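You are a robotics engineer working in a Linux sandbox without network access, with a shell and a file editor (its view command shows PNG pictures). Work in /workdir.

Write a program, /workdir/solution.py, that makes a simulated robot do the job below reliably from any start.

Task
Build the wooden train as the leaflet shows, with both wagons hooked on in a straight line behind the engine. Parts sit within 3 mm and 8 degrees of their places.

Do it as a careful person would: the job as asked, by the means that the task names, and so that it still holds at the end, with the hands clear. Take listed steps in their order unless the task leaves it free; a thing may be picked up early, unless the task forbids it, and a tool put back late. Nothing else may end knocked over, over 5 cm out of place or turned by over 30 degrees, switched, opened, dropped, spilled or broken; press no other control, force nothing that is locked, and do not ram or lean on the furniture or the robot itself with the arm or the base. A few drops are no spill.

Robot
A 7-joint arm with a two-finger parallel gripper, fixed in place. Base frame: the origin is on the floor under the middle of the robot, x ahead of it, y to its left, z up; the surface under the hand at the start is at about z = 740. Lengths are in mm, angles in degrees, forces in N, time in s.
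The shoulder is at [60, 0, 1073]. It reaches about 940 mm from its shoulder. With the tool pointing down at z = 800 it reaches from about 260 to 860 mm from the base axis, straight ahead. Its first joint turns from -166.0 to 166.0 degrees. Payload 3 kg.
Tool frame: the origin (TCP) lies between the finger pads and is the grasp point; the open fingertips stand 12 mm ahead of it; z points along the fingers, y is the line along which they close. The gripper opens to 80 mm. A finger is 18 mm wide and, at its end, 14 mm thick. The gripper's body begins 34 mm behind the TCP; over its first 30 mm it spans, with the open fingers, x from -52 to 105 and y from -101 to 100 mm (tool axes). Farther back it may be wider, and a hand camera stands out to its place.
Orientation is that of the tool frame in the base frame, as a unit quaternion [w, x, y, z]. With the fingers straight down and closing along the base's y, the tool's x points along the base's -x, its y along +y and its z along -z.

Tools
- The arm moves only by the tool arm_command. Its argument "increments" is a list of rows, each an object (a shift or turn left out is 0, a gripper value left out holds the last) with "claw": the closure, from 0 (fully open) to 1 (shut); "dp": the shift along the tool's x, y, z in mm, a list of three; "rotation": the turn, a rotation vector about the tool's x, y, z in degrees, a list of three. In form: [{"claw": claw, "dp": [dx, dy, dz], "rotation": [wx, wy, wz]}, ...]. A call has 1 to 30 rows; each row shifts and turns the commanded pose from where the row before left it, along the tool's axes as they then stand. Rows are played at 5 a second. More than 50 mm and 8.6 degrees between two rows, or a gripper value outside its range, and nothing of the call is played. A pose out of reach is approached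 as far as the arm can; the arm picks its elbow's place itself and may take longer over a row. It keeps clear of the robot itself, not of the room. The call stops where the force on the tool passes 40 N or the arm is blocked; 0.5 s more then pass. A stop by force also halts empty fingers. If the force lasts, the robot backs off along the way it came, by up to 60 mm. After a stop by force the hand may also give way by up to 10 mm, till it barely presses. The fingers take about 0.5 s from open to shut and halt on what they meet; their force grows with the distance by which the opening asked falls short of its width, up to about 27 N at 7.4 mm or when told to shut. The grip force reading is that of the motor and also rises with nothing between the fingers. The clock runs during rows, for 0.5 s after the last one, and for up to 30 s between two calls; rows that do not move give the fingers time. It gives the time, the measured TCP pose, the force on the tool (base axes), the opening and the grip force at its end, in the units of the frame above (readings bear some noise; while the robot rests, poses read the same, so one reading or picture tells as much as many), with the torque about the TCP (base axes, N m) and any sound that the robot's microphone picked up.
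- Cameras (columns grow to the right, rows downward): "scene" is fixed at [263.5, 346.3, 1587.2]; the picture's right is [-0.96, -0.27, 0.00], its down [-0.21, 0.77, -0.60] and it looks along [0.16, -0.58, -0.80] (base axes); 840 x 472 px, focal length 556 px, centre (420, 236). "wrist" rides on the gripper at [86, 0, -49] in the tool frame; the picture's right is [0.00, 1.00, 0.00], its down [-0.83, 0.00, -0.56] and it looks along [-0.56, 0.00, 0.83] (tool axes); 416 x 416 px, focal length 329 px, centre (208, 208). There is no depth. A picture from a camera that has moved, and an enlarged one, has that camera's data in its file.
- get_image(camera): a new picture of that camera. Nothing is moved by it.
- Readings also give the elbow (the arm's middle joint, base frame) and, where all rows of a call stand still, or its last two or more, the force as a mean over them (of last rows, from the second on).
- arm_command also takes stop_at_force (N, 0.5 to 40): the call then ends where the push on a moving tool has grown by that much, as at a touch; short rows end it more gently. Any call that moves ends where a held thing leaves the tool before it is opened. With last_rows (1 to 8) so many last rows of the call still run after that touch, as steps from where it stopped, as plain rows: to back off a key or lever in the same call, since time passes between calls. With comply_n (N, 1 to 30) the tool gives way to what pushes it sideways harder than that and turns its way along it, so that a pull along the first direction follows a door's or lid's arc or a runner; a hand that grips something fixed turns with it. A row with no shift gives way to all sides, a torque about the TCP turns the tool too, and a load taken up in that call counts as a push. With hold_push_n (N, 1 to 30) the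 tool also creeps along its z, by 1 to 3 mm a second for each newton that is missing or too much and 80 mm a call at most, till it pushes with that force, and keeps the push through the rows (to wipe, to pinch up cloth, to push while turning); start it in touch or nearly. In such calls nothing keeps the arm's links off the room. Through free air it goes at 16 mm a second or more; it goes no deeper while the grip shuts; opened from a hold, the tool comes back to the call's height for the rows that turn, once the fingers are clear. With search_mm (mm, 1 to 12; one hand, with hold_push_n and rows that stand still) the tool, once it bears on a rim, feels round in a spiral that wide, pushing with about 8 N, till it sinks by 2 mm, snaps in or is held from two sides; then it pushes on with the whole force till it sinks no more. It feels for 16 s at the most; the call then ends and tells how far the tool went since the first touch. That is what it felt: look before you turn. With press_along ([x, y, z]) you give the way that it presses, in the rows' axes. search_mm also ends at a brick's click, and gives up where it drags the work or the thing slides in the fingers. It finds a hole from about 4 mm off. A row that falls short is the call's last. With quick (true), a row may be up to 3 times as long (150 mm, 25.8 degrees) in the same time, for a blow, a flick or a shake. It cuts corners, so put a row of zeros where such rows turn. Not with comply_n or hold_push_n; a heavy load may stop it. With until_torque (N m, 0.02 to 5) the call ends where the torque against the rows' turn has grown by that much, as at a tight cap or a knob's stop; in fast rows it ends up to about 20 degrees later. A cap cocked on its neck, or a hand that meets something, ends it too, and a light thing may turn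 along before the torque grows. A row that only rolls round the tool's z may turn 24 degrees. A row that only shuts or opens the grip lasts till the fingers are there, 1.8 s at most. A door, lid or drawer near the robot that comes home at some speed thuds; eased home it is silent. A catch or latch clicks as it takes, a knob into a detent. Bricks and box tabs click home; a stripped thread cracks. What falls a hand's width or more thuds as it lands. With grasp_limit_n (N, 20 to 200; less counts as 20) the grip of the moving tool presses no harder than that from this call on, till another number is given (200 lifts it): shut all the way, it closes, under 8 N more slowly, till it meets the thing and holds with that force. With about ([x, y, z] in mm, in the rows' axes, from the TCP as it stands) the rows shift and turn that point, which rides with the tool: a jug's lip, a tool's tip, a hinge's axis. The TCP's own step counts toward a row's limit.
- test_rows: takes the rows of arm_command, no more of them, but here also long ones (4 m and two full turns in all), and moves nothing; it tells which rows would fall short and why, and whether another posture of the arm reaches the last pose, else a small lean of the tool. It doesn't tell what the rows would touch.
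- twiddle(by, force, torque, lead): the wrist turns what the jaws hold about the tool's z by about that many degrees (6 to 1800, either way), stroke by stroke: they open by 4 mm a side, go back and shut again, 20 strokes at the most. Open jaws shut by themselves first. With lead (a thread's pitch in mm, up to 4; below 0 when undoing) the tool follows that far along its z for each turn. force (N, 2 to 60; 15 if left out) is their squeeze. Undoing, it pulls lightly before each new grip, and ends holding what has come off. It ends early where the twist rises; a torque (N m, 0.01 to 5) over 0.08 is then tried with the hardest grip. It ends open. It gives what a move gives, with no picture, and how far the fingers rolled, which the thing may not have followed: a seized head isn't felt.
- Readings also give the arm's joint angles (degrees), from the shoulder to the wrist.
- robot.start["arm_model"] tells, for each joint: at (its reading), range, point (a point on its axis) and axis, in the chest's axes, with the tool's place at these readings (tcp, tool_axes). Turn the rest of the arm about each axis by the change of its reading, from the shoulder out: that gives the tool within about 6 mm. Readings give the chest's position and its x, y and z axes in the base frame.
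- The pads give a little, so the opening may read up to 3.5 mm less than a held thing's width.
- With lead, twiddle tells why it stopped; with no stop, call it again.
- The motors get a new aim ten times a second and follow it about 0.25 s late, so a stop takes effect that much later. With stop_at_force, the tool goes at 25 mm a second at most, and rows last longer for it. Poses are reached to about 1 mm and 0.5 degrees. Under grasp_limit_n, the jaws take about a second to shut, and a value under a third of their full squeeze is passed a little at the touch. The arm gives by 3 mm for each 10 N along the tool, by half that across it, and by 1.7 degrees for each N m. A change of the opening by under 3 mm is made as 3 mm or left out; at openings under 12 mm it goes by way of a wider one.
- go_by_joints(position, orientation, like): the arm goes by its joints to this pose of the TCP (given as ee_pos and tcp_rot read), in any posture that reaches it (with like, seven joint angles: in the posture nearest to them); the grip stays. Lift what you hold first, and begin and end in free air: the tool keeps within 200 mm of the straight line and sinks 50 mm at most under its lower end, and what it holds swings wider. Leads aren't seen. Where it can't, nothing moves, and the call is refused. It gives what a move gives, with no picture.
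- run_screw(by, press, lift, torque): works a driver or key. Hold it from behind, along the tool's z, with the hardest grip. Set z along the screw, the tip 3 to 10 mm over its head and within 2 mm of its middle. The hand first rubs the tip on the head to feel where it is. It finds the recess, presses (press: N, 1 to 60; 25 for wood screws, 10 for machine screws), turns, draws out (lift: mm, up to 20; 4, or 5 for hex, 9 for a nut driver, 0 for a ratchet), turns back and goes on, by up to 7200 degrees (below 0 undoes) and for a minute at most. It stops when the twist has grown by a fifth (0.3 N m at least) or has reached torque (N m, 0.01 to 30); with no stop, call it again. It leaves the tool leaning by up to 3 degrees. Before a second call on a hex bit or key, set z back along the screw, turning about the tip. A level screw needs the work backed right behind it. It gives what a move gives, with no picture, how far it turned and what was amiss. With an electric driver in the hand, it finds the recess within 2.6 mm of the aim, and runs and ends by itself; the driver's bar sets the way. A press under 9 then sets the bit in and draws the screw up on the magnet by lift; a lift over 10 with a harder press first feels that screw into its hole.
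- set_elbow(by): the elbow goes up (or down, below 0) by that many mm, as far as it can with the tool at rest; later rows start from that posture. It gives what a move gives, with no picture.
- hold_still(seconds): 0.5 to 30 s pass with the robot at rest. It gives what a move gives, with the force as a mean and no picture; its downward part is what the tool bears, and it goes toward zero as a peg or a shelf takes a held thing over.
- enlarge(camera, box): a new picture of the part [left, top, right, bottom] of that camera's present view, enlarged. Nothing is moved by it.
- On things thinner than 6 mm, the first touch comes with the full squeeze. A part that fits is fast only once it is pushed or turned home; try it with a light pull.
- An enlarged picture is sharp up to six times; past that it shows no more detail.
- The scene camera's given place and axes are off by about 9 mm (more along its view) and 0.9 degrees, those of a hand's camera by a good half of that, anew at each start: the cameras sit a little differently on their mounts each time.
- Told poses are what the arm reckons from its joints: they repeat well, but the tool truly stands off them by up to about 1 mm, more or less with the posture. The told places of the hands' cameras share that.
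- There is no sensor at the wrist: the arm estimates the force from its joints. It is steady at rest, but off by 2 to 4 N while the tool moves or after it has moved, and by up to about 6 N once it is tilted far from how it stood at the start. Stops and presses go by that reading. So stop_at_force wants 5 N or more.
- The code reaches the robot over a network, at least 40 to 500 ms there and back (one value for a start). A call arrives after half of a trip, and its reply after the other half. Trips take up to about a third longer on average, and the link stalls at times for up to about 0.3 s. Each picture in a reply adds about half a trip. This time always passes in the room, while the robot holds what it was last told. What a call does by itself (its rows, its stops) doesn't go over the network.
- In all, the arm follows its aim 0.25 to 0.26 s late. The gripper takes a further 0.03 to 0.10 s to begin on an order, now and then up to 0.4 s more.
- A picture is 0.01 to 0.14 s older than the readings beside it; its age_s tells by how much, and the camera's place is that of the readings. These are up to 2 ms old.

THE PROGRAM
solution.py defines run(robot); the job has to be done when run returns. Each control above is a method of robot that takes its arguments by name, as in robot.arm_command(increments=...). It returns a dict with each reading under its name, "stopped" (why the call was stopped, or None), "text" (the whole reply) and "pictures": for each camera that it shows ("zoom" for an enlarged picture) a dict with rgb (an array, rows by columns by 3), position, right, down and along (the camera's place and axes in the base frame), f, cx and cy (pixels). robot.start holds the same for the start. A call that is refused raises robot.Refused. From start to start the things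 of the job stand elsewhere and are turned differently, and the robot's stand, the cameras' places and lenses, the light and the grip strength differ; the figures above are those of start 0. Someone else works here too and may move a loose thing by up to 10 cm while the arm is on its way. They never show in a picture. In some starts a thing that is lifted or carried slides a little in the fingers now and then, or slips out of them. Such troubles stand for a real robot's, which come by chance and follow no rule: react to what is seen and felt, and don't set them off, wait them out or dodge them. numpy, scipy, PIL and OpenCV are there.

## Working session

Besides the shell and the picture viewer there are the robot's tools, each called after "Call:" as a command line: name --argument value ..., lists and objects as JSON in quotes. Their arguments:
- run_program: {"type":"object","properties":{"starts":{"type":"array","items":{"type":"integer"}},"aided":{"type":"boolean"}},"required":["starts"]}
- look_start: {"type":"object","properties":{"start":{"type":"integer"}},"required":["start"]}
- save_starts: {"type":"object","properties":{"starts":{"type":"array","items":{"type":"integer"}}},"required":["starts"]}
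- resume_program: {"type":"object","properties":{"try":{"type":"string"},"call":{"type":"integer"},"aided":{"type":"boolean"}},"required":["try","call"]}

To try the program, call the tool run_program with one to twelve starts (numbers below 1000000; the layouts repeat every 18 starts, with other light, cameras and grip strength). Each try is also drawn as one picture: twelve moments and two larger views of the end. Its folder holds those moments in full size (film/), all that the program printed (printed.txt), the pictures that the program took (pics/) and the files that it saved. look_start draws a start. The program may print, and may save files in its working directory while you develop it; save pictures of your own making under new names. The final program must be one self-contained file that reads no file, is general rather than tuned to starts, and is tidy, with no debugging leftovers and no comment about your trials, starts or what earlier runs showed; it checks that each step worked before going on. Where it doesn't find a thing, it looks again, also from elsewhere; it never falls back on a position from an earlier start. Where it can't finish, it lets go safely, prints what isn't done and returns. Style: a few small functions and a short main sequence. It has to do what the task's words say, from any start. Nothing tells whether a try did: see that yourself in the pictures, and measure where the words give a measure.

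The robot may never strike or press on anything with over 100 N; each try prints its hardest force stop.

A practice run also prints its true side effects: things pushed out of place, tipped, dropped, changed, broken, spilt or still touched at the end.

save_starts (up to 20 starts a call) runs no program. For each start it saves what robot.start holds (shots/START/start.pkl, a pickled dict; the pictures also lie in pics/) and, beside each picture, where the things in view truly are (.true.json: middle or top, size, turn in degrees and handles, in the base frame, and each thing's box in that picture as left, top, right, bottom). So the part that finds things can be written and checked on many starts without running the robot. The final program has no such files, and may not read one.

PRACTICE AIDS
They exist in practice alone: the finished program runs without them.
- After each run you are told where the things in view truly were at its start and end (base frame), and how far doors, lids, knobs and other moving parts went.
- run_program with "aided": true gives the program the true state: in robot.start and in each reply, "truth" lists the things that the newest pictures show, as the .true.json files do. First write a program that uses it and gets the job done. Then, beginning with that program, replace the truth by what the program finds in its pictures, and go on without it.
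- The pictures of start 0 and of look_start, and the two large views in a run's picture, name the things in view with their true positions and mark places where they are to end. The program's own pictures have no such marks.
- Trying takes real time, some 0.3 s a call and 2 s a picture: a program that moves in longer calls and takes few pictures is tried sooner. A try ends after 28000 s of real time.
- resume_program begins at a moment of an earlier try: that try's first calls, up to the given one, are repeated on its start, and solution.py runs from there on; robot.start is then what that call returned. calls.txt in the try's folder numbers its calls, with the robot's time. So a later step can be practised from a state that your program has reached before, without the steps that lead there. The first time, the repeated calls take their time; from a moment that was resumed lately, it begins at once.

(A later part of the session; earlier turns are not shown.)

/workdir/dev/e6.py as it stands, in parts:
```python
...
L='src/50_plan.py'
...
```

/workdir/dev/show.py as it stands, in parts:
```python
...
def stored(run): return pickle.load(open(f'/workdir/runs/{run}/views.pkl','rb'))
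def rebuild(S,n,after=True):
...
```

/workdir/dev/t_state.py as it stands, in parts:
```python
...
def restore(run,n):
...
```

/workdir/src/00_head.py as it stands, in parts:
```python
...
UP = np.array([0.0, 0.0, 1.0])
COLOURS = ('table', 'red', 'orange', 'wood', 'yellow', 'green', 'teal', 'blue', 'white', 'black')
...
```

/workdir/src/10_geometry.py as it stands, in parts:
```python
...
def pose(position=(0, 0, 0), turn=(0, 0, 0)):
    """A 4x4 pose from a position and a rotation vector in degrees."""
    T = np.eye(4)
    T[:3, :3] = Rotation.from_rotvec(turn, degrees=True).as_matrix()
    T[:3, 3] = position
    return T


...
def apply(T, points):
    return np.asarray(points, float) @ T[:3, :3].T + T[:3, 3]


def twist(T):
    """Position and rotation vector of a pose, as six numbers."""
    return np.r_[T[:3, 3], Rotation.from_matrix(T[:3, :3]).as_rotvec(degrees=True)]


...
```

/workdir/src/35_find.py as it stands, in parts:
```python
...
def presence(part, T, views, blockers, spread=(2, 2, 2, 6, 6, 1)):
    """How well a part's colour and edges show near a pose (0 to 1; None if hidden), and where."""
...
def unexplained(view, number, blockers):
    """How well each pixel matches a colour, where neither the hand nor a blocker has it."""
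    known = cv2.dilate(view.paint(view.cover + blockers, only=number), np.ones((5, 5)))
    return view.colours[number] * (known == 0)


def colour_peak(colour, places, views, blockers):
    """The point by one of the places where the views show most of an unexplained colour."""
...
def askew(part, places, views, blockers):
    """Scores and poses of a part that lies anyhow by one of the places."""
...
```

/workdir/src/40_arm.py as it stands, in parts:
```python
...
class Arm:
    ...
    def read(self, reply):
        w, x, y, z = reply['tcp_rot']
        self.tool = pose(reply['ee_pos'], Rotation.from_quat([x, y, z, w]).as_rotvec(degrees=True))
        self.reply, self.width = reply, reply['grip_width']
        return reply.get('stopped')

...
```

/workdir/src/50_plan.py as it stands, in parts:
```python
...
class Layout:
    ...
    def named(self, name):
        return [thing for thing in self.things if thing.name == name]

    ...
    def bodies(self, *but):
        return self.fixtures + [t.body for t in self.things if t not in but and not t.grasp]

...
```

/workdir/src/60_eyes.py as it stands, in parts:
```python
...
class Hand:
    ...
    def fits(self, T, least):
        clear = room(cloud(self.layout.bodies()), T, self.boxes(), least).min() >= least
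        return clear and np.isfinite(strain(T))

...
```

```bash
cd /workdir; cat src/50_plan.py
```

```text
# ---------------------------------------------------------------- room and reach

Move = namedtuple('Move', 'cost thing grasp start goal')
NO_MOVE = Move(np.inf, None, None, None, None)


class Thing:
    """A part or vehicle; `load` lists (part, seat) of what it bears, `grasp` how it is held.

    It is `loose` till it is in its place, and `perched` if it stands askew above that place.
    """

    def __init__(self, name, kind, T=None):
        self.name, self.kind, self.shape, self.pose = name, kind, kind.shape, T
        self.load, self.grasp, self.loose = [], None, bool(kind.grips) and name != 'engine'
        self.perched = False

    @property
    def body(self):
        return self.shape, self.pose

    def bear(self, load):
        self.load = load
        self.shape = self.kind.shape.joined([(part.shape, seat) for part, seat in load])


def cloud(bodies):
    return np.vstack([apply(T, shape.skin) for shape, T in bodies]).astype(np.float32)


def gaps(points, T, boxes, enough=25.0):
    """For boxes given in the frame T, the distance (up to `enough`) to the nearest point."""
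    found = np.full(len(boxes), float(enough))
    for i, (low, high) in enumerate(boxes):
        middle, half = apply(T, (low + high) / 2), (high - low) / 2
        extent = np.abs(T[:3, :3]) @ (half + enough)
        near = points[points[:, 2] > middle[2] - extent[2]]
        near = near[np.abs(near[:, 0] - middle[0]) < extent[0]]
        near = near[np.abs(near[:, 1] - middle[1]) < extent[1]]
        found[i] = (np.abs((near - middle) @ T[:3, :3]) - half).max(1).min(initial=enough)
    return found


def lowest(T, boxes):
    """The height of the boxes' lowest corner."""
    return min(apply(T, boxes.mean(1))[:, 2] - np.ptp(boxes, axis=1) @ np.abs(T[2, :3]) / 2)


def around(points, T, reach=330):
    return points[norm(points[:, :2] - T[:2, 3], axis=1) < reach]


def room(points, T, boxes, enough):
    """Like gaps, for the hand's boxes and the arm's wrist."""
    wrist = apply(inv(T), SHOULDER + posture(T)[1]) + np.array([[[-55] * 3, [55] * 3]])
    return gaps(points, T, np.vstack([boxes, wrist]), enough)


class Grasp:
    """A way to hold a thing: the tool's pose in the thing's frame, and the jaws' widths.

    The jaws open by `play` more than the width. A hand that stands `aside` slides the thing to
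    its middle as it shuts. With a width of 0 the fingers stay shut, and drag the thing by its top.
    """

    def __init__(self, tool, width, cost=0.0, play=13, aside=0.0):
        self.tool, self.width, self.cost = tool @ shift(y=aside), width, cost
        self.play, self.aside = play, aside
        self.opening = min(width + play + 2 * abs(aside), 80) if width else 0
        self.boxes = hand_boxes(self.opening)

    def variants(self, slides):
        """This grasp, and its awkward forms for tight places."""
        sides = (-1, 1) if slides and 30 < self.width < 56 else ()
        return [self, Grasp(self.tool, self.width, self.cost + 55, play=7)] + [
            Grasp(self.tool, self.width, self.cost + 90, 10, side * (35 - self.width / 2))
            for side in sides]

    def bother(self, T, points, leeway=0.0):
        """The cost of using the grasp on the thing at T, among these obstacles."""
        tool = T @ self.tool
        if lowest(tool, self.boxes) < TABLE + 1.5 - leeway:
            return np.inf
        cost = max(strain(tool, leeway), strain(raised(tool, 60), leeway))
        if np.isfinite(cost):
            free = room(points, tool, self.boxes, 12)
            cost += np.sum(100 / free - 100 / 12) if free.min() > 2 - leeway / 2 else np.inf
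        return cost


def upright_grasps(kind):
    for (point, azimuths, width, cost), tilt in product(kind.grips, TILTS):
        for azimuth in azimuths if kind.turn else (0,):
            tool = pose(point, (0, 0, azimuth)) @ spin(y=180 + tilt)
            depth = np.clip((30 - abs(tilt)) / 1.5, -10, 0)
            yield Grasp(tool @ shift(z=depth), width, cost + abs(tilt))


def fallen_grasps(kind, rest):
    """Grasps by which a fallen thing can be raised, and rough ones to get it out of a corner."""
    lying, heights = kind.rests[rest], kind.falls[rest - 1][1]
    for azimuth, width in sorted({(a, grip[2]) for grip in kind.grips for a in grip[1]}):
        if abs(spin(z=azimuth)[:3, 1] @ lying[2, :3]) < 0.05:
            for z, tilt in product(heights, range(-180, 180, 3)):
                tool = pose((0, 0, z), (0, 0, azimuth)) @ spin(y=180 + tilt) @ shift(z=-4)
                lean = between((lying @ tool)[:3, 2], -UP)
                if lean < 60:
                    yield Grasp(tool, width, (lean + abs(tilt) + z - heights[0]) / 2)
    for azimuth, tilt in product(ACROSS + ALONG if kind.turn else AROUND, (0, 20, -20, 42)):
        low, high = bounds(kind.shape, spin(z=-azimuth) @ lying)[0]
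        middle = (*(low + high)[:2] / 2, max(14, high[2] - 22))
        if high[1] - low[1] < 70:
            tool = inv(lying) @ spin(z=azimuth) @ pose(middle, (0, 180 + tilt, 0))
            yield Grasp(tool, high[1] - low[1], 100 + abs(tilt))


@lru_cache(maxsize=None)
def grasps(kind, shape, rest):
    """The ways to hold a thing that lies in a rest, with the hand clear of it and of the table."""
    found, lying = [], kind.rests[rest]
    plain = fallen_grasps(kind, rest) if rest else upright_grasps(kind)
    for grasp in chain(*[grasp.variants(rest == 0 and kind.turn < 360) for grasp in plain]):
        lack = max(0, 2 - lowest(lying @ grasp.tool, grasp.boxes))
        grasp.tool = shift(*lack * lying[2, :3]) @ grasp.tool
        if lack < 4 and gaps(shape.skin, grasp.tool, grasp.boxes, 2).min() > 1.5:
            found.append(grasp)
    return found


@lru_cache(maxsize=None)
def drags(kind, shape, rest):
    """The ways to set the shut fingers on top of a thing that lies in a rest."""
    found, lying = [], kind.rests[rest]
    body = shape.skin[shape.paint == COLOURS.index(kind.colour)]
    top = inv(lying) @ shift(*apply(lying, body.mean(0))[:2], bounds(shape, lying)[0, 1, 2])
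    for tilt, roll in product((0, 12, -12, 24, -24), range(0, 360, 30)):
        tool = top @ spin(z=roll) @ spin(y=180 + tilt) @ shift(-tilt / 5, 0, -12)
        found.append(Grasp(tool, 0, abs(tilt) / 2))
    return found


def alike(kind, T):
    """The turns of a pose about the vertical that make no difference to a thing."""
    angles = range(0, 360, 360 if kind.rest(T) else kind.turn or 15)
    return [pose(T[:3, 3], (0, 0, angle)) @ shift(*-T[:3, 3]) @ T
            for angle in (kind.entry if kind.entry and T[2, 3] > TABLE + 50 else angles)]


def best_move(thing, goal, points):
    """The cheapest way to move a thing to a goal among obstacles; with no goal, to pick it up."""
    kind = thing.kind
    if thing.grasp:
        goals = alike(kind, thing.pose if goal is None else goal)
        costs = [0 if goal is None else thing.grasp.bother(T, points, LEEWAY - 1) for T in goals]
        return Move(min(costs), thing, thing.grasp, thing.pose, goals[np.argmin(costs)])
    rest, here, best = kind.rest(thing.pose), around(points, thing.pose), NO_MOVE
    start = thing.pose if thing.perched else kind.grounded(thing.pose)
    starts = [start] if kind.turn or rest else [start @ spin(z=turn) for turn in AROUND]
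    goals, there = (starts, None) if goal is None else (alike(kind, goal), around(points, goal))
    for grasp in sorted(grasps(kind, thing.shape, rest), key=lambda grasp: grasp.cost):
        if grasp.cost >= best.cost or lowest(goals[0] @ grasp.tool, grasp.boxes) < TABLE:
            continue
        costs = np.array([[grasp.cost + grasp.bother(T, here)] for T in starts])
        if goal is not None and costs.min() < best.cost:
            first, last = ([hand_terms(T @ grasp.tool)[3] for T in Ts] for Ts in (starts, goals))
            costs = costs + [grasp.bother(T, there) for T in goals]
            costs += np.abs(np.subtract.outer(first, last)) / 60
        i, j = np.unravel_index(costs.argmin(), costs.shape)
        if costs[i, j] < best.cost:
            best = Move(costs[i, j], thing, grasp, starts[i], goals[j])
    return best


def seatable(thing, goal, points):
    """Is there any grasp by which a thing can be put at a goal?"""
    ways = product(grasps(thing.kind, thing.shape, 0), alike(thing.kind, goal))
    return any(np.isfinite(grasp.bother(T, points)) for grasp, T in ways)


def stances(thing):
    """Ways to let go of a thing over the origin, with their costs; upright is best.

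    Where the hand can't turn a fallen thing all the way, it may be let go a little short. As a
    last resort, a held thing is put down as it hangs from the upright hand.
    """
    kind, up = thing.kind, thing.pose[2, :3]
    if thing.grasp:
        hanging = spin(y=180) @ inv(thing.grasp.tool)
        yield 500, landed(thing.shape, shift(*-hanging[:3, 3]) @ hanging)
    for rest in kind.rests[:1 if up[2] > 0.9 else None]:
        if rest[2, 2] < -0.2 and rest is not kind.rests[kind.rest(thing.pose)]:
            continue
        axis, cost = np.cross(rest[2, :3], up), 200 * (1 - rest[2, 2]) ** 2
        for share in (0, 0.5, 1) if norm(axis) > 0.4 else (0,):
            leaning = rest @ spin(*-share * (kind.lean if rest[2, 2] > 0.9 else 14) * unit(axis))
            yield cost + 20 * share, landed(thing.shape, leaning)


def turns(kind, stance):
    """The headings worth trying for a thing that is put down in a stance."""
    return range(0, 360 if kind.rest(stance) else max(kind.turn, 1), 45)


def aloft(T, z):
    """A pose raised to the height z, or as near to it as the arm gets."""
    lack = z - T[2, 3]
    while lack > 0 and np.isinf(strain(raised(T, lack))):
        lack -= 5
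    return raised(T, max(lack, 0))


def through(leg, *corners):
    """The poses along legs (lines or arcs) from each corner to the next."""
    return [T for a, b in zip(corners, corners[1:]) if not np.allclose(a, b) for T in leg(a, b)]


def route(start, end, points, boxes):
    """Poses from one place to another: up, round the base at the least clear height, and down."""
    ends = hand_terms(start), hand_terms(end)
    ways = sorted(product((2000, 560, 430), range(0, 331, 30)), key=lambda w: w[1] + 6e4 / w[0])
    for least, (radius, rise) in product((15, 6), ways):
        z = max(start[2, 3], end[2, 3]) + rise
        first, last = aloft(start, z), aloft(end, z)
        inner = [hand_pose(t[0], radius, z, *t[3:]) for t in ends if t[1] > radius]
        level = through(arc, first, *inner, last)
        if z < 1150 and all(np.isfinite(strain(T, LEEWAY))
                            and room(points, T, boxes, least).min() >= least for T in level):
            return through(line, start, first) + level + through(line, last, end) or [end]
    raise NoWay('no clear way for the hand')


class Layout:
    """Where everything is, and what to move next."""

    def __init__(self):
        self.kinds, self.things, self.area, self.placed = catalogue(), [], None, {}
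        self.unchecked = []
        self.missing = [Thing(name, kind) for name, kind in self.kinds.items()
                        for _ in range(max(1, [step[0] for step in STEPS].count(name)))]
        self.fixtures = [(Shape([('white', lathe([(105, 0), (105, 450)]))]), shift(60, 0, TABLE))]

    @property
    def todo(self):
        return [step for step in range(len(STEPS)) if step not in self.placed]

    def attach(self, step, thing, carrier):
        """Note that a step is done, which is yet to be checked."""
        self.placed[step], thing.loose = thing, False
        if thing.kind.turn < 360:
            carrier.bear(carrier.load + [(thing, shift(*STEPS[step][2]))])
            self.things.remove(thing)
        self.doubt(carrier)

    def doubt(self, *vehicles):
        self.unchecked += [vehicle for vehicle in vehicles if vehicle not in self.unchecked]

    def detach(self, thing, carrier):
        """Note that a part is not in its seat after all."""
        self.placed = {step: part for step, part in self.placed.items() if part is not thing}
        carrier.bear([entry for entry in carrier.load if entry[0] is not thing])
        thing.loose = True
        self.missing.append(thing)

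    def named(self, name):
        return [thing for thing in self.things if thing.name == name]

    def lose(self, thing):
        """Note that a thing is not where it was thought to be.

        A part that was perched over its seat is taken to have slid in, till a look tells better.
        """
        step = next((step for step in self.todo if STEPS[step][0] == thing.name), None)
        perched, thing.perched = thing.perched and thing.kind.turn < 360, False
        if perched:
            carrier = next(t for t in self.things + self.missing if t.name == STEPS[step][1])
            if norm(apply(carrier.pose, STEPS[step][2])[:2] - thing.pose[:2, 3]) < 60:
                return self.attach(step, thing, carrier)
        self.things.remove(thing)
        self.missing.append(thing)
        if thing.load:
            self.doubt(thing)

    def found(self, thing, T, perched=False):
        thing.pose, thing.perched = T, perched
        self.missing.remove(thing)
        self.things.append(thing)

    def bodies(self, *but):
        return self.fixtures + [t.body for t in self.things if t not in but and not t.grasp]

    def seat(self, step):
        """Where the part of a step belongs, as the train stands now."""
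        _, carrier, place, _ = STEPS[step]
        if self.named(carrier)[0].loose:
            return self.seat([s[0] for s in STEPS].index(carrier)) @ shift(*place)
        return self.named(carrier)[0].pose @ shift(*place)

    def coming(self, until):
        """The bodies that the train gains before a step."""
        return [(self.kinds[STEPS[step][0]].shape, self.seat(step))
                for step in self.todo if step < until]

    def kinks(self):
        """The steps whose wagons are out of line with the vehicles that they are hooked on to."""
        return [step for step, thing in self.placed.items()
                if thing.kind.turn == 360 and not coupled(thing.pose, self.seat(step))]

    def next_move(self):
        """The move that does the next step, or one that makes room for it; and which it is."""
        step = self.todo[0]
        goal = self.seat(step)
        part = min(self.named(STEPS[step][0]), key=lambda t: norm(t.pose[:2, 3] - goal[:2, 3]))
        move = best_move(part, goal, cloud(self.bodies(part)))
        for parking in self.preparations(part, step, move.cost):
            if parking.thing:
                return parking, False
        return move._replace(thing=part), True

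    def preparations(self, part, step, cost):
        """Moves that are due before a step, or that would make it cost less."""
        goal, loose = self.seat(step), [thing for thing in self.things if thing.loose]
        now, new = self.bodies(*loose), self.coming(step + 1)
        if not self.placed:
            yield self.shunting(*self.named('engine'), now)
        for thing in loose:
            if thing is not part and norm(thing.pose[:2, 3] - goal[:2, 3]) < 250:
                before, after = (best_move(thing, None, cloud(b)).cost for b in (now, now + new))
                covered = gaps(cloud([thing.body]), goal, bounds(part.shape))[0] < 12
                if covered or after > max(40, before + 20):
                    yield self.parking(thing)
                    yield self.dragging(thing)
        fallen = part.kind.rest(part.pose) > 0
        if fallen and (cost > 100 or any(part.kind.rocks)):
            yield self.parking(part)
        if cost > 50:
            yield self.clearing(part, goal, cost - 30)
        if cost > 80 and seatable(part, goal, cloud(now)):
            parking = NO_MOVE if fallen else self.parking(part)
            yield parking if parking.cost < cost - 20 else NO_MOVE
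            yield self.dragging(part) if np.isinf(cost) else NO_MOVE

    def shunting(self, engine, fixed):
        """A small turn of the engine, if the train that is to come needs a wider berth."""
        train = apply(inv(engine.pose), cloud(self.coming(len(STEPS))))
        walls, rest = (cKDTree(cloud(bodies)) for bodies in (self.fixtures, fixed))

        def cost(turn):
            points = apply(engine.pose @ spin(z=turn), train[train[:, 0] > 100])
            berth = min(walls.query(points)[0].min(), rest.query(points)[0].min() + 30)
            return abs(turn) + 2 * max(0, 35 - berth)

        turn = min(range(-12, 13, 4), key=cost)
        goal = engine.pose @ spin(z=turn)
        return best_move(engine, goal, cloud(self.bodies(engine))) if turn else NO_MOVE

    def clearing(self, thing, goal, limit, depth=0):
        """The parking of a loose thing without which a move would cost less than the limit."""
        others = [t for t in self.things if t.loose and t is not thing]
        move = best_move(thing, goal, cloud(self.bodies(thing, *others)))
        if move.cost >= limit or not others:
            return NO_MOVE
        ends = move.start, move.goal
        other = max(others, key=lambda t: sum(move.grasp.bother(T, cloud([t.body])) for T in ends))
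        hand = hand_shape(round(move.grasp.opening), None)
        return self.parking(other, [(hand, T @ move.grasp.tool) for T in ends], depth)

    def outside(self, places):
        """How far places lie outside the area that is known to be table."""
        return (places @ self.area.equations[:, :2].T + self.area.equations[:, 2]).max(1)

    def grid(self, margin):
        """Places all over the known table, that far within its bounds."""
        ranges = [np.arange(low, high, 15) for low, high in
                  zip(self.area.min_bound + min(margin, 0), self.area.max_bound - min(margin, 0))]
        places = np.array(list(product(*ranges)))
        return places[self.outside(places) < -margin]

    def spots(self, thing, reserved):
        """Free places on the table within easy reach, away from the train that is to come and
        from other reserved bodies; the best first."""
        size = norm(thing.shape.skin[:, :2], axis=1).max()
        grid = self.grid(size)
        clouds = cloud(self.bodies(thing)), cloud(self.coming(len(STEPS)) + list(reserved))
        others, train = (cKDTree(points[points[:, 2] < TABLE + 100][::3, :2]).query(grid)[0] - size
                         for points in clouds)
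        radius, way = norm(grid - SHOULDER[:2], axis=1), norm(grid - thing.pose[:2, 3], axis=1)
        berth = 140 if thing.kind.rest(thing.pose) else 60
        cost = (np.maximum(0, berth - others) + np.maximum(0, 90 - train) / 2 + way / 20
                + np.maximum(0, np.abs(radius - 500) - 140) / 2)
        cost[(others < 15) | (train < 25)] = np.inf
        while np.isfinite(cost.min()):
            best = grid[cost.argmin()]
            cost[norm(grid - best, axis=1) < berth / 2] = np.inf
            yield best

    def dragging(self, thing):
        """A drag along the table that gets a thing away from what it lies against."""
        kind, best = thing.kind, NO_MOVE
        if thing.perched:
            return best
        start, rest = kind.grounded(thing.pose), kind.rest(thing.pose)
        points = around(cloud(self.bodies(thing)), start, 450)
        tree, edge = cKDTree(points), max(self.outside(start[None, :2, 3])[0], -20) + 5

        def berth(T):
            return min(40, tree.query(apply(T, thing.shape.skin), distance_upper_bound=40)[0].min())

        for turn in range(0, 360, 180 if rest and not kind.turn else 45):
            way = (start @ inv(kind.rests[rest]) @ spin(z=turn))[:3, 0]
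            path = [shift(*length * way) @ start for length in range(0, 121, 15)]
            berths = [berth(T) for T in path]
            for grasp in drags(kind, thing.shape, rest):
                bother = 0
                for i, T in enumerate(path):
                    if (bother > best.cost or berths[i] < min(berths[0], 4) - 2
                            or self.outside(T[None, :2, 3])[0] > edge):
                        break
                    bother = max(bother, grasp.cost + grasp.bother(T, points))
                    cost = bother + 5 * i + 4 * (40 - berths[i])
                    if i > 1 and cost < best.cost:
                        best = Move(cost, thing, grasp, start, T)
        return best

    def sequel(self, thing, goal, points):
        """The cost of what comes after putting a thing down: seating it, or else raising it."""
        parked = Thing(thing.name, thing.kind, thing.kind.grounded(goal))
        if thing.kind.rest(goal) == 0:
            step = max(i for i, s in enumerate(STEPS) if s[0] == thing.name)
            later = cloud(self.bodies(*[t for t in self.things if t.loose]) + self.coming(step))
            return min(300, best_move(parked, self.seat(step), later).cost)
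        place = pose((*goal[:2, 3], TABLE), (0, 0, polar(goal[:3, 3])[0]))
        costs = (best_move(parked, place @ spin(z=turn) @ stance, points).cost
                 for _, stance in stances(parked) if 0.3 < stance[2, 2] - parked.pose[2, 2] < 1.3
                 for turn in turns(thing.kind, stance))
        return 300 + next(filter(np.isfinite, costs), 700)

    def parking(self, thing, reserved=(), depth=0):
        """A move to a free place from which the thing can later go to its seat."""
        points, best = cloud(self.bodies(thing)), NO_MOVE
        lifting = best_move(thing, None, points).cost
        if lifting > 90 and depth < 3:
            best = self.clearing(thing, None, lifting - 40, depth + 1)
        if best.thing or np.isinf(lifting):
            return best
        spots = list(islice(self.spots(thing, reserved), 8))
        choices = [(toll + 12 * rank, pose((*spot, TABLE), (0, 0, polar(spot)[0] + turn)) @ stance)
                   for (toll, stance), (rank, spot) in product(stances(thing), enumerate(spots))
                   for turn in turns(thing.kind, stance)]
        choices.sort(key=lambda choice: choice[0])
        moves = ((toll, best_move(thing, goal, points))
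                 for toll, goal in choices if toll + 70 < best.cost)
        for toll, move in islice(((toll, move) for toll, move in moves if move.cost < np.inf), 25):
            cost = toll + move.cost
            cost += self.sequel(thing, move.goal, points) if cost < best.cost else 0
            if cost < best.cost and (cost < 1000 + toll or thing.grasp):
                best = move._replace(cost=cost)
        return best
```

```bash
cd /workdir; cat dev/t_state.py dev/tail.py dev/rb.sh dev/l.sh dev/m.py dev/g.py; ls runs | tail -20
```

```text
# t_state.py RUN n : rebuild the layout at stored view n and plan
__name__='x'; exec(open('/workdir/dev/show.py').read()); exec(open('/workdir/dev/t_plan.py').read())
def restore(run,n):
    S=stored(run); e=S[n-1 if n>0 else n]; L=Layout(); K=L.kinds; L.things=[]; L.missing=[]
    first=next(s for s in S if len(s['things'])>=16 or s is e)
    for name,T,load in e['things']:
        t=Thing(name,K[name],T); L.things.append(t)
        if load:
            t.bear([(Thing(p,K[p],T@s),s) for p,s in load])
            for p,s in t.load:
                i=next(i for i,st in enumerate(STEPS) if st[0]==p.name and norm(s[:3,3]-st[2])<1); L.placed[i]=p; p.loose=False
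    for i,nm in ((5,'goods wagon'),(11,'milk wagon')):
        if L.named(nm) and not L.named(STEPS[i][1])[0].loose and norm(L.seat(i)[:2,3]-L.named(nm)[0].pose[:2,3])<10: L.placed[i]=L.named(nm)[0]; L.named(nm)[0].loose=False
    L.fixtures.append((LEAF,e['fix'][-1]))
    L.area=ConvexHull(np.vstack([cloud([(K[a].shape,T) for a,T,_ in first['things']])[:,:2],apply(e['fix'][-1],[(0,-210,0),(0,210,0)])[:,:2]]))
    return L


# ======== dev tail
import pickle as _pk, time as _tm, traceback as _tb, sys as _sys
_LOG=open('log.txt','w'); _H=[None]; _N=[0]; _CALLS=[0]; _STORE=[]
def _log(*a):
    h=_H[0]; _LOG.write(f"[{_CALLS[0]} t{h.arm.reply['t'] if h else 0:.0f}] "+' '.join(str(x) for x in a)+'\n'); _LOG.flush()
def _f(T,d=1): return np.round(twist(T),d).tolist()
def _wrap(owner,name,after=None,before=None):
    g=globals(); old=getattr(owner,name) if owner else g[name]
    def new(*a,**k):
        c=before(*a,**k) if before else None
        r=old(*a,**k)
        if after: after(r,c,*a,**k)
        return r
    setattr(owner,name,new) if owner else g.__setitem__(name,new)
class _Rob:
    def __init__(s,r): s.r=r; s.start=r.start; s.Refused=r.Refused; s.truth=None
    def __getattr__(s,n):
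        f=getattr(s.r,n)
        def g(**k):
            _CALLS[0]+=1; r=f(**k)
            if 'truth' in r: s.truth=r['truth']
            if r.get('stopped') and 'as was asked' not in r['stopped']: _log('STOPPED',n,r['stopped'],r.get('force'),r.get('grip_width'))
            for l in r['text'].split('\n'):
                if 'sound' in l or 'heard' in l: _log('SOUND',l)
            return r
        return g
_fits=[]; _ovs=[]
_wrap(None,'fit',lambda r,c,*a,**k:_fits.append(r))
_wrap(None,'overlap',lambda r,c,*a,**k:_ovs.append(r[0]))
_wrap(None,'find',lambda r,c,t,vs,*a,**k:_log('  find',t.name,len(vs),[(round(float(s),2),*np.round(T[:3,3]).astype(int).tolist(),round(heading(T)),t.kind.rest(T)) for s,T in r[:3]]))
_wrap(Layout,'lose',lambda r,c,l,t:_log('  LOST',t.name))
def _looked(v,c,h,*a):
    _N[0]+=1
    _STORE.append(dict(n=_N[0],call=_CALLS[0],rgb=cv2.imencode('.png',np.asarray(a[0]['rgb']))[1],cam={k:x for k,x in a[0].items() if k!='rgb'},width=a[1],done=len(h.layout.placed),
        things=[(t.name,t.pose,[(p.name,s) for p,s in t.load]) for t in h.layout.things],held=h.held and h.held.name,hold=h.hold if h.held else None,missing=[t.name for t in h.layout.missing],D=h.correction,tint=h.tint,mount=h.mount,fix=[T for _,T in h.layout.fixtures],truth=h.arm.robot.truth))
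_wrap(Hand,'view',None,lambda h,*a:_looked(None,None,h,*a))
_wrap(Hand,'view',lambda v,c,h,*a:setattr(v,'n',_N[0]))
_wrap(Hand,'measure_hold',lambda r,c,h,v:_log(f'  hold v{_N[0]}',_f(inv(h.anchor)@h.hold),'SLID '+str(_f(inv(c)@h.anchor)) if c is not h.anchor else '',f'sup {max(f[1] for f in _fits):.2f}/{_fits[0][1]:.2f} n {len(_fits)} sh {_fits[0][2]:.2f} w {h.arm.width}' if _fits else 'hidden'),lambda h,v:(_fits.clear(),h.anchor)[1])
_wrap(Hand,'locate',lambda r,c,h,t,vs:_log(f'  locate {t.name} v{[v.n for v in vs]}',_f(inv(c)@t.pose),'sup/ov',sorted({(round(float(f[1]),2),round(float(o),2)) for f,o in zip(_fits,_ovs)},key=lambda x:-sum(x))[:2],f'sh {_fits[0][2]:.2f}' if _fits else ''),lambda h,t,vs:(_fits.clear(),_ovs.clear(),t.pose)[2])
_wrap(Hand,'calibrate',lambda r,c,h,*a:_log('calibrated',len(r),_f(h.correction,2)))
_wrap(Hand,'survey',lambda r,c,h,*a:_log('surveyed',[(t.name,*np.round(t.pose[:2,3]).astype(int).tolist()) for t in h.layout.things]))
_wrap(None,'hooked',lambda r,c,*a:_log('  hooked',r,[round(float(f[1]),2) for f in _fits[-2:]]))
_wrap(Hand,'glimpse',lambda r,c,h,t,v:_log('  glimpse',t.name,v.n,_f(inv(c)@t.pose),round(float(_fits[-1][1]),2),round(_fits[-1][2],2)),lambda h,t,v:t.pose)
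_wrap(Layout,'next_move',lambda r,c,l:r[0].grasp and _log('MOVE',l.todo[0],r[0].thing.name,'seat' if r[1] else 'PARK' if r[0].grasp.width else 'DRAG',f'cost {r[0].cost:.0f}','grip',np.round(r[0].grasp.tool[:3,3]).tolist(),round(r[0].grasp.width),f'p{r[0].grasp.play} a{r[0].grasp.aside:.0f}','from',hand_terms(r[0].start@r[0].grasp.tool).round().tolist(),'to',hand_terms(r[0].goal@r[0].grasp.tool).round().tolist()))
_wrap(Arm,'move',lambda r,c,arm,T,*a,**k:_log('  move',_f(inv(c)@T),'err',_f(inv(T)@arm.tool),'F',arm.reply['force'],k.get('stop_at_force','')),lambda arm,*a,**k:arm.aim)
_wrap(None,'descend',lambda r,c,arm,T,d:_log('  descend',round(d,1),f'TOUCH {r:.1f}' if r>0.01 else '','fix',_f(inv(c)@T),'err',_f(inv(raised(T,-d))@arm.tool),'F',arm.reply['force']),lambda arm,*a:arm.aim)
_wrap(None,'lower',lambda r,c,h,m,g,*a:_log('  lowered',r,h.held.name,_f(inv(g())@h.held.pose)))
_prs=[]
_wrap(None,'at_home',lambda r,c,p,*a:r is not None and _prs.append(f'{p.name[:6]} {r:.2f}'))
_wrap(None,'whereabouts',lambda r,c,p,seat,*a:r is seat or (_TR.append(f'{p.name} {"gone" if r is None else "perched"}'),_log('ASTRAY',p.name,r is not None and _f(inv(seat)@r))))
_wrap(Hand,'in_order',lambda r,c,h,t,v:_log('  load',v.n,', '.join(_prs)),lambda *a:_prs.clear())
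_wrap(Hand,'inspect',lambda r,c,h,t:_log('  inspected',_N[0],', '.join(_prs)),lambda *a:_prs.clear())
_wrap(None,'reconcile',lambda r,c,*a:_log('  reconcile',round(r[2],2)))
_wrap(None,'strangers',lambda r,c,*a:r and _log('  strangers',np.round(r).tolist()))
_wrap(Hand,'inspect',lambda r,c,h,t:h.layout.todo or h.layout.unchecked or _log('FINAL',[_f(inv(a.pose@shift(154))@b.pose) for a,b in zip(*[[h.layout.named(n)[0] for n in ns] for ns in (('engine','goods wagon'),('goods wagon','milk wagon'))])]))
_wrap(Layout,'parking',lambda r,c,l,t,*a:r.thing and _log('  parking',r.thing.name,round(r.cost),_f(r.goal)))
_wrap(Hand,'close_in',lambda r,c,h,T:_log('  close',_f(inv(c)@T),'err',_f(inv(T)@h.arm.tool)),lambda h,T:h.arm.aim)
_wrap(Arm,'jaws',lambda r,c,arm,o,**k:_log('  jaws',o,arm.width,arm.reply['grip_force']))
_wrap(Hand,'travel',lambda r,c,h,T:_log('  travel',hand_terms(T).round().tolist(),'err',_f(inv(T)@h.arm.tool),'j',h.arm.reply['joint angles']))
_wrap(Hand,'__init__',lambda r,c,h,*a:_H.__setitem__(0,h))
_TR=[]
_wrap(Trouble,'__init__',lambda r,c,e,*a:(_TR.append(f'{len(_H[0].layout.placed)}:'+a[0][:50]),_log('TROUBLE',*a,f'v{_N[0]}',[round(float(f[1]),2) for f in _fits[-2:]],np.round(_ovs[-2:],2).tolist())))
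_run=run
def run(robot):
    t=_tm.time(); c=_tm.process_time()
    try: _run(_Rob(robot))
    except Exception: _log(_tb.format_exc()); print('CRASH',_tb.format_exc()[-300:])
    _log('END',len(_H[0].layout.placed),f'real {_tm.time()-t:.0f} cpu {_tm.process_time()-c:.0f}'); print('done',len(_H[0].layout.placed),f'real {_tm.time()-t:.0f} cpu {_tm.process_time()-c:.0f}',_TR[:8])
    _pk.dump(_STORE,open('views.pkl','wb'))
def _tru():
    tr={t['name']:t for t in _H[0].arm.robot.truth or []}
    return ' '.join(f"{k}{tr[n]['tilt'] if abs(tr[n]['centre'][2]-z)<2 else 'POP'}" for n,k,z in (('black chimney','c',818),('yellow steam dome','d',813)) if n in tr)
_Z=[]
_wrap(Arm,'enlargement',lambda r,c,arm,b:_Z.append(dict(call=_CALLS[0],rgb=cv2.imencode('.jpg',np.asarray(r['rgb']),[1,97])[1],cam={k:x for k,x in r.items() if k!='rgb'},tool=arm.tool,width=arm.width,truth=arm.robot.truth,D=_H[0].correction,E=_H[0].layout.named('engine')[0].pose)))
_wrap(Hand,'lean',lambda r,c,h,p,seat,b:_log(f'  lean z{len(_Z)} {p.name} {r[0]:.1f} d {apply(inv(seat)@r[1],(0,0,14))[1]:.2f} y {apply(inv(seat),h.arm.tool[:3,3])[1]:.1f} s {max(f[1] for f in _fits):.2f}',[round(-twist(inv(seat)@f[0])[3],1) for f in _fits],_tru()),lambda *a:_fits.clear())
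_wrap(None,'nudge',lambda r,c,h,p,*a:(_log('NUDGE',p.name,r,_tru()),_TR.append(f'{p.name[0]}{"!" if r else "ok"}')))
_run2=run
def run(robot):
    _run2(robot); _pk.dump(_Z,open('zooms.pkl','wb')); print(_TR[8:],_tru())
#!/bin/sh
# rb.sh RUN:CALL,RUN:CALL [short]
cd /workdir; (cat src/*.py dev/tail.py; echo "RUNS,SHORT='$1','$2'"; cat dev/resume_tail.py) > solution.py; python3 -m py_compile solution.py
#!/bin/sh
# l.sh RUN [from [to]] : condensed log
awk -v a=${2:-0} -v b=${3:-99999} '{n=substr($1,2)+0; if (n>=a && n<=b || substr($1,1,1)!="[") print}' /workdir/runs/$1/log.txt | sed 's/\.0\([],]\)/\1/g; s/-0\([],]\)/0/g; s/, /,/g; s/np.float64//g; s/  */ /g' | cut -c1-${W:-170}
__name__='x'; exec(open('/workdir/dev/show.py').read())
ims=[]
for a in sys.argv[1:]:
    run,ns=a.split(':'); S=stored(run)
    for b in ns.split(','):
        n=int(b.rstrip('rcb')); v,B,H,e=rebuild(S,n,after=b[-1]!='b'); k=float(os.environ.get('K',1))
        im=cv2.resize(show_colours(v),None,fx=k,fy=k) if b[-1]=='c' else overlay(v,[] if b[-1]=='r' else B+([H] if H else []),k)
        cv2.putText(im,run[-2:]+':'+b,(4,18),0,0.6,(0,255,255),2); ims.append(im)
montage(ims,min(len(ims),int(os.environ.get('C',4))),'/workdir/dev/a.png')
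import sys
from PIL import Image
items=[(a.split(':')[0],n) for a in sys.argv[1:] for n in a.split(':')[1].split(',')]
ims=[Image.open(f'/workdir/runs/{r}/pics/{int(n):03d}_wrist.png') for r,n in items]
C=min(4,len(ims)); W=Image.new('RGB',(416*C,416*(-(-len(ims)//C))))
for i,m in enumerate(ims): W.paste(m,(416*(i%C),416*(i//C)))
W.save('/workdir/dev/a.png')
067_start80
067_start81
067_start82
068_start75
068_start76
068_start83
068_start84
068_start85
068_start86
068_start87
068_start88
068_start89
069_start83
070_start83
071_start89
072_start75
072_start77
072_start78
072_start79
072_start88
```

```bash
cd /workdir; cat dev/show.py dev/t_ask.py; dev/l.sh 072_start78 240 330 | grep -v "find \|travel\|close\|jaws" | head -60
```

```text
# show.py RUN n1 n2 ... : overlays of stored views (model as it was at the NEXT stored view)
exec(open('/workdir/dev/load.py').read())
K=catalogue(); LEAF=leaflet()
def stored(run): return pickle.load(open(f'/workdir/runs/{run}/views.pkl','rb'))
def rebuild(S,n,after=True):
    e=S[n-1]; nx=S[min(n,len(S)-1)] if after else e
    v=View(dict(e['cam'],rgb=cv2.imdecode(e['rgb'],-1)),nx['D'],tint=nx['tint']); v.tool=v.told@inv(e['mount']); v.cover=[(hand_shape(round(e['width'])),v.tool)]
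    B=[]
    for name,T,load in nx['things']:
        if name==e['held'] and (name!='churn' or norm(T[:3,3]-v.tool[:3,3])<120): continue
        B+=[(K[name].shape,T)]+[(K[p].shape,T@s) for p,s in load]
    H=(K[e['held']].shape,v.tool@(nx['hold'] if nx['held']==e['held'] else e['hold'])) if e['held'] else None
    return v,B,H,e
if __name__=='__main__' and len(sys.argv)>2:
    S=stored(sys.argv[1]); ims=[]; k=float(os.environ.get('K',1))
    for a in sys.argv[2:]:
        n=int(a.rstrip('rc')); v,B,H,e=rebuild(S,n)
        im=cv2.resize(show_colours(v),None,fx=k,fy=k) if a[-1]=='c' else overlay(v,[] if a[-1]=='r' else B+([H] if H else []),k)
        cv2.putText(im,a,(4,18),0,0.6,(0,255,255),2); ims.append(im)
    montage(ims,min(len(ims),int(os.environ.get('C',4))),'/workdir/dev/a.png')
__name__='x'; exec(open('/workdir/dev/t_state.py').read())
import json,time
from PIL import Image
def show(views,shape,T,out):
    W=Image.new('RGB',(416*len(views),416))
    for i,v in enumerate(views):
        im=v.image.clip(0,255).astype(np.uint8).copy()
        ch,_=visible_edges(shape,T,v,[])
        for x,y in v.project(apply(T,shape.edge[ch])).round().astype(int): im[y,x]=(0,255,0)
        W.paste(Image.fromarray(im),(416*i,0))
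    return W
def pic(run,n):
    d=json.load(open(f'/workdir/runs/{run}/pics/{n:03d}_wrist.json')); d['rgb']=np.asarray(Image.open(f'/workdir/runs/{run}/pics/{n:03d}_wrist.png'))[...,:3]; return d
e=stored('068_start89')[0]; mount=e['mount']
def mk(p,D,tint):
    v=View(p,D,tint=tint); v.tool=v.told@inv(mount); v.cover=[(hand_shape(80),v.tool)]; return v
K=catalogue(); outs=[]
tint=commonest_tint([pic('068_start83',n) for n in (2,5,7,9,12,14,16)])
D=pose((0.91,-8.26,-6.97),(-0.76,-0.32,-0.24))
for ns in ((267,269,271),(262,265)):
    vs=[mk(pic('068_start83',n),D,tint) for n in ns]
    bl=[(K['milk wagon'].shape,pose((478,-575,740),(0,0,-85)))]; t=Thing('goods wagon',K['goods wagon']); t0=time.time()
    fits=list(askew(t,cloud(bl)+11*UP,vs,bl)); print(time.time()-t0,[(round(float(s),2),twist(T).round().astype(int).tolist()) for s,T in fits[:6]])
    outs.append(show(vs,t.shape,max(fits,key=lambda f:f[0])[1],0))
S=stored('068_start89'); L=restore('068_start89',64); eng=L.named('engine')[0]
vs=[mk(pic('068_start89',n),S[63]['D'],S[63]['tint']) for n in (180,184,186)]
part,seat=eng.load[2]; eng.bear(eng.load[:2]); bl=L.bodies(); t0=time.time()
fits=list(askew(part,apply(eng.pose@seat,part.shape.skin+8*UP),vs,bl)); print(time.time()-t0,[(round(float(s),2),twist(T).round().astype(int).tolist()) for s,T in fits[:6]])
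outs.append(show(vs,part.shape,max(fits,key=lambda f:f[0])[1],0))
W=Image.new('RGB',(416*3,416*3))
for i,o in enumerate(outs): W.paste(o,(0,416*i))
W.save('/workdir/dev/a.png')
[241 t431] locate engine v[94,95,96] [0,0.3,-0.3,0,0.1,-0.2] sup/ov [(0.64,0.79),(0.33,0.76)] sh 1.00
[241 t431] inspected 96 boiler 0.88,cab 0.80,roof 0.84,chimne 0.63
[241 t431] MOVE 4 dome seat cost 36 grip [0,0,26] 22 p13 a0 from [57,760,766,-12,0,0 to [72,635,821,84,0,0
[244 t442] locate dome v[97] [-0.7,0.1,0.5,0,0,0.4] sup/ov [(1,0.97)] sh 1.00
[246 t444] locate dome v[97,98] [-0.1,-0.1,0,0 0 0.1] sup/ov [(0.98,0.98)] sh 1.00
[247 t447] descend 32.0 fix [0.1,-0.1,0 0,0 -0.1] err [-0.5,0.3,0.3,0,0.3,0 F [1.3,-0.5,0.3]
[249 t449] move [0,0 -45,0,0 0 err [-0.4,0.3,0.6,0,0.3,0 F [1.6,-1.1,-1.5] 
[250 t449] hold v99 [0.1,0.4,-0.1,0 -0.1,-0.1] sup 0.84/0.84 n 1 sh 0.69 w 20.7
[252 t455] hold v100 [0 0 0 0,0 0] SLID [1.8,0.4,-1.9,0.3,0.3,0.2] sup 0.97/0.51 n 28 sh 0.69 w 20.7
[252 t455] locate engine v[100] [-0.1,0 -0.1,-0.1,0,0 sup/ov [(0.66,0.88),(0.43,0.77)] sh 0.93
[254 t458] hold v101 [0 0.3,0.6,0,0,0] sup 0.75/0.75 n 1 sh 0.69 w 20.7
[254 t458] locate engine v[100,101] [-0.3,-0.1,0.4,-0.2,0.1,-0.3] sup/ov [(0.72,0.95),(0.3,0.77)] sh 0.93
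[255 t461] descend 24 TOUCH 3.9 fix [-0.2,-0.5,0.2,-0.2,-0.1,0.3] err [-0.4,-0.4,-3.9,0 0,-0.1] F [0.8,-1,0.9]
[256 t461] hold v102 [0 0.3,0.6,0,0,0] hidden
[256 t461] lowered True dome [0.4,-0.7,-0.3,0.2,0.1,0.1]
[259 t466] move [0 -0.1,-69,0,0 0] err [0,0 0.1,-0.2,0,-0.1] F [1.9,-0.6,-0.4] 
[260 t466] locate engine v[103] [-0.3,0.1,0 0.1,0,-0.1] sup/ov [(0.56,0.84),(0.32,0.72)] sh 0.96
[268 t484] locate engine v[104,105,106] [-0.3,0 0.5,0,0,0.1] sup/ov [(0.57,0.73),(0.34,0.72)] sh 1.00
[268 t484] ASTRAY chimney False
[268 t484] inspected 106 boiler 0.82,cab 0.80,roof 0.83,chimne 0.25,dome 0.64
```

```bash
cd /workdir; K=1.2 C=3 python3 dev/m.py 072_start78:104,105,106,104r,105r,106r
```

```text
(no output)
```

View /workdir/dev/a.png

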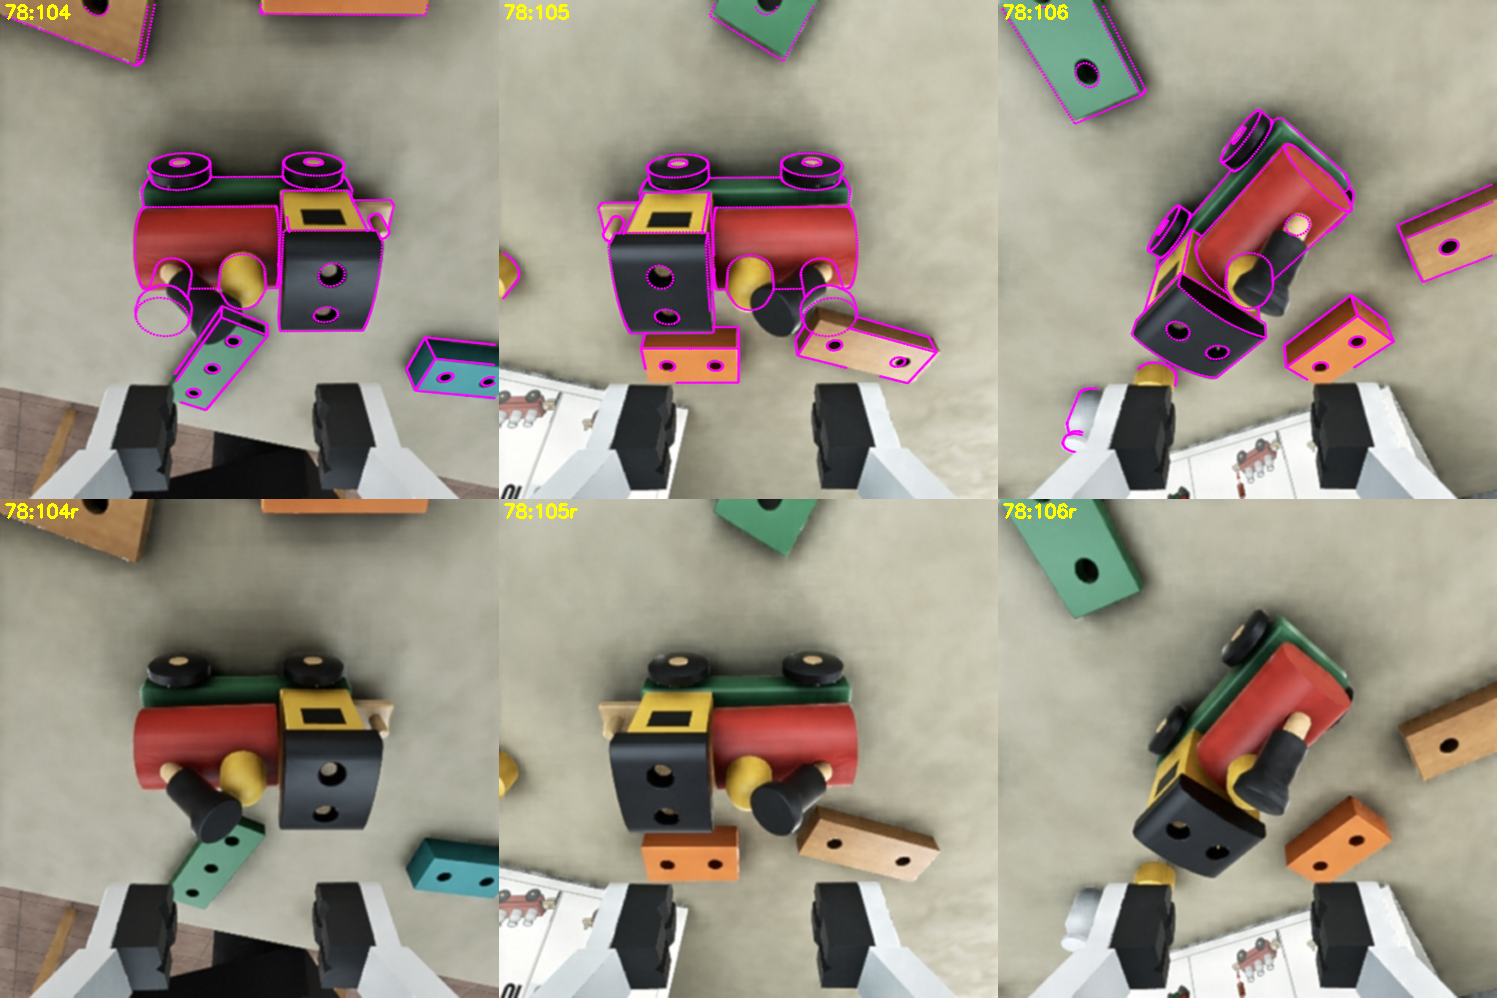

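```bash
cd /workdir; cat dev/load.py | head -20; cat > dev/t_78.py <<'E'
__name__='x'; exec(open('/workdir/dev/t_state.py').read())
import time
run='072_start78'; S=stored(run); L=restore(run,106); eng=L.named('engine')[0]
vs=[rebuild(S,n,after=False)[0] for n in (104,105,106)]
part,seat=[(p,s) for p,s in eng.load if p.name=='chimney'][0]
bl=L.bodies(eng)+[(eng.kind.shape,eng.pose)]+[(p.shape,eng.pose@s) for p,s in eng.load if p is not part]
seat=eng.pose@seat
peak=colour_peak('black',apply(seat,part.shape.skin+8*UP),vs,bl); print('peak',apply(inv(seat),peak))
t0=time.time(); fits=sorted(askew(part,apply(seat,part.shape.skin+8*UP),vs,bl),key=lambda f:-f[0]); print(time.time()-t0)
for s,T in fits[:6]: print(round(s,2),twist(inv(seat)@T).round(1))
for e in S[103:106]:
    print([ (t['centre'],t.get('tilt')) for t in e['truth'] if 'chimney' in t['name']])
for T in [seat@pose((0,0,10),(0,35,0))]:
    s,T=presence(part,T,vs,bl,(2,2,2,8,8,8)); print(s,twist(inv(seat)@T).round(1))
import cv2
cv2.imwrite('/workdir/dev/a.png',np.vstack([np.hstack([np.uint8(255*unexplained(v,COLOURS.index('black'),bl)) for v in vs]),np.hstack([np.uint8(255*v.colours[-1]) for v in vs])]))
E
timeout 300 python3 dev/t_78.py
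```

```text
import glob,pickle,json,time,sys,os
for f in sorted(glob.glob('/workdir/src/*.py')): exec(compile(open(f).read(),f,'exec'))
NAMES={'toy engine':'engine','red boiler block':'boiler','black chimney':'chimney','yellow steam dome':'dome','yellow cab block':'cab','black cab roof':'roof','goods wagon':'goods wagon','orange long block':'orange block','white round block':'white ring','teal long block':'teal block','yellow round block':'yellow ring','green plank':'plank','milk wagon':'milk wagon','toy milk churn':'churn','orange tail lamp':'lamp'}
def true_pose(t): return pose((*t['centre'][:2],740),(0,0,t['yaw']))@shift({'toy engine':-14.5}.get(t['name'],0))
def overlay(view,bodies,k=1,blockers=True):
    im=cv2.resize(view.image[...,::-1].astype('u1'),None,fx=k,fy=k,interpolation=cv2.INTER_CUBIC)
    for i,(sh,T) in enumerate(bodies):
        ch,_=visible_edges(sh,T,view,[b for j,b in enumerate(bodies) if j!=i and blockers])
        for p in view.project(apply(T,sh.edge[ch])): cv2.circle(im,tuple(((p+0.5)*k*16-8).astype(int)),10,(255,0,255),-1,cv2.LINE_AA,4)
    return im
def montage(ims,cols,name):
    ims=list(ims)+[np.zeros_like(ims[0])]*(-len(ims)%cols)
    cv2.imwrite(name,np.vstack([np.hstack(ims[i:i+cols]) for i in range(0,len(ims),cols)]))
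PAL=np.array([(128,128,128),(0,0,255),(0,128,255),(100,170,220),(0,255,255),(0,200,0),(200,200,0),(255,0,0),(255,255,255),(0,0,0)],'f4')
def show_colours(v):
    c=v.colours.copy(); c[3]*=0.9; c[0]*=0.9
    k=c.argmax(0); m=c.max(0)[...,None]
    return (PAL[k]*m+(1-m)*np.array([160,60,160])).astype('u1')
def survey_data(n): return pickle.load(open(f'/workdir/runs/008_start{n}/data.pkl','rb'))
def draw_layout(L,extra=(),S=0.6,tools=()):
peak [18.73957863  0.94137325 39.58706128]
3.5648446083068848
0.42 [ 11.9  10.5  12.3  13.2  23.3 -56.6]
0.42 [  43.    11.6   26.5   82.1   18.2 -134.9]
0.41 [ -4.6  10.5  24.8  11.3  58.3 -19.2]
0.41 [  29.8  -21.2   56.  -117.4   71.6   62.8]
0.41 [  6.7   5.4  12.6   4.8  25.8 -19.2]
0.4 [ 6.3 -2.9 13.3 -4.3 25.8 19.4]
[([236.0, 613.0, 824.0], 40)]
[([236.0, 613.0, 824.0], 40)]
[([236.0, 613.0, 824.0], 40)]
0.6816638088989285 [-3.3  0.3 10.7  3.9 39.3 -0.3]
```

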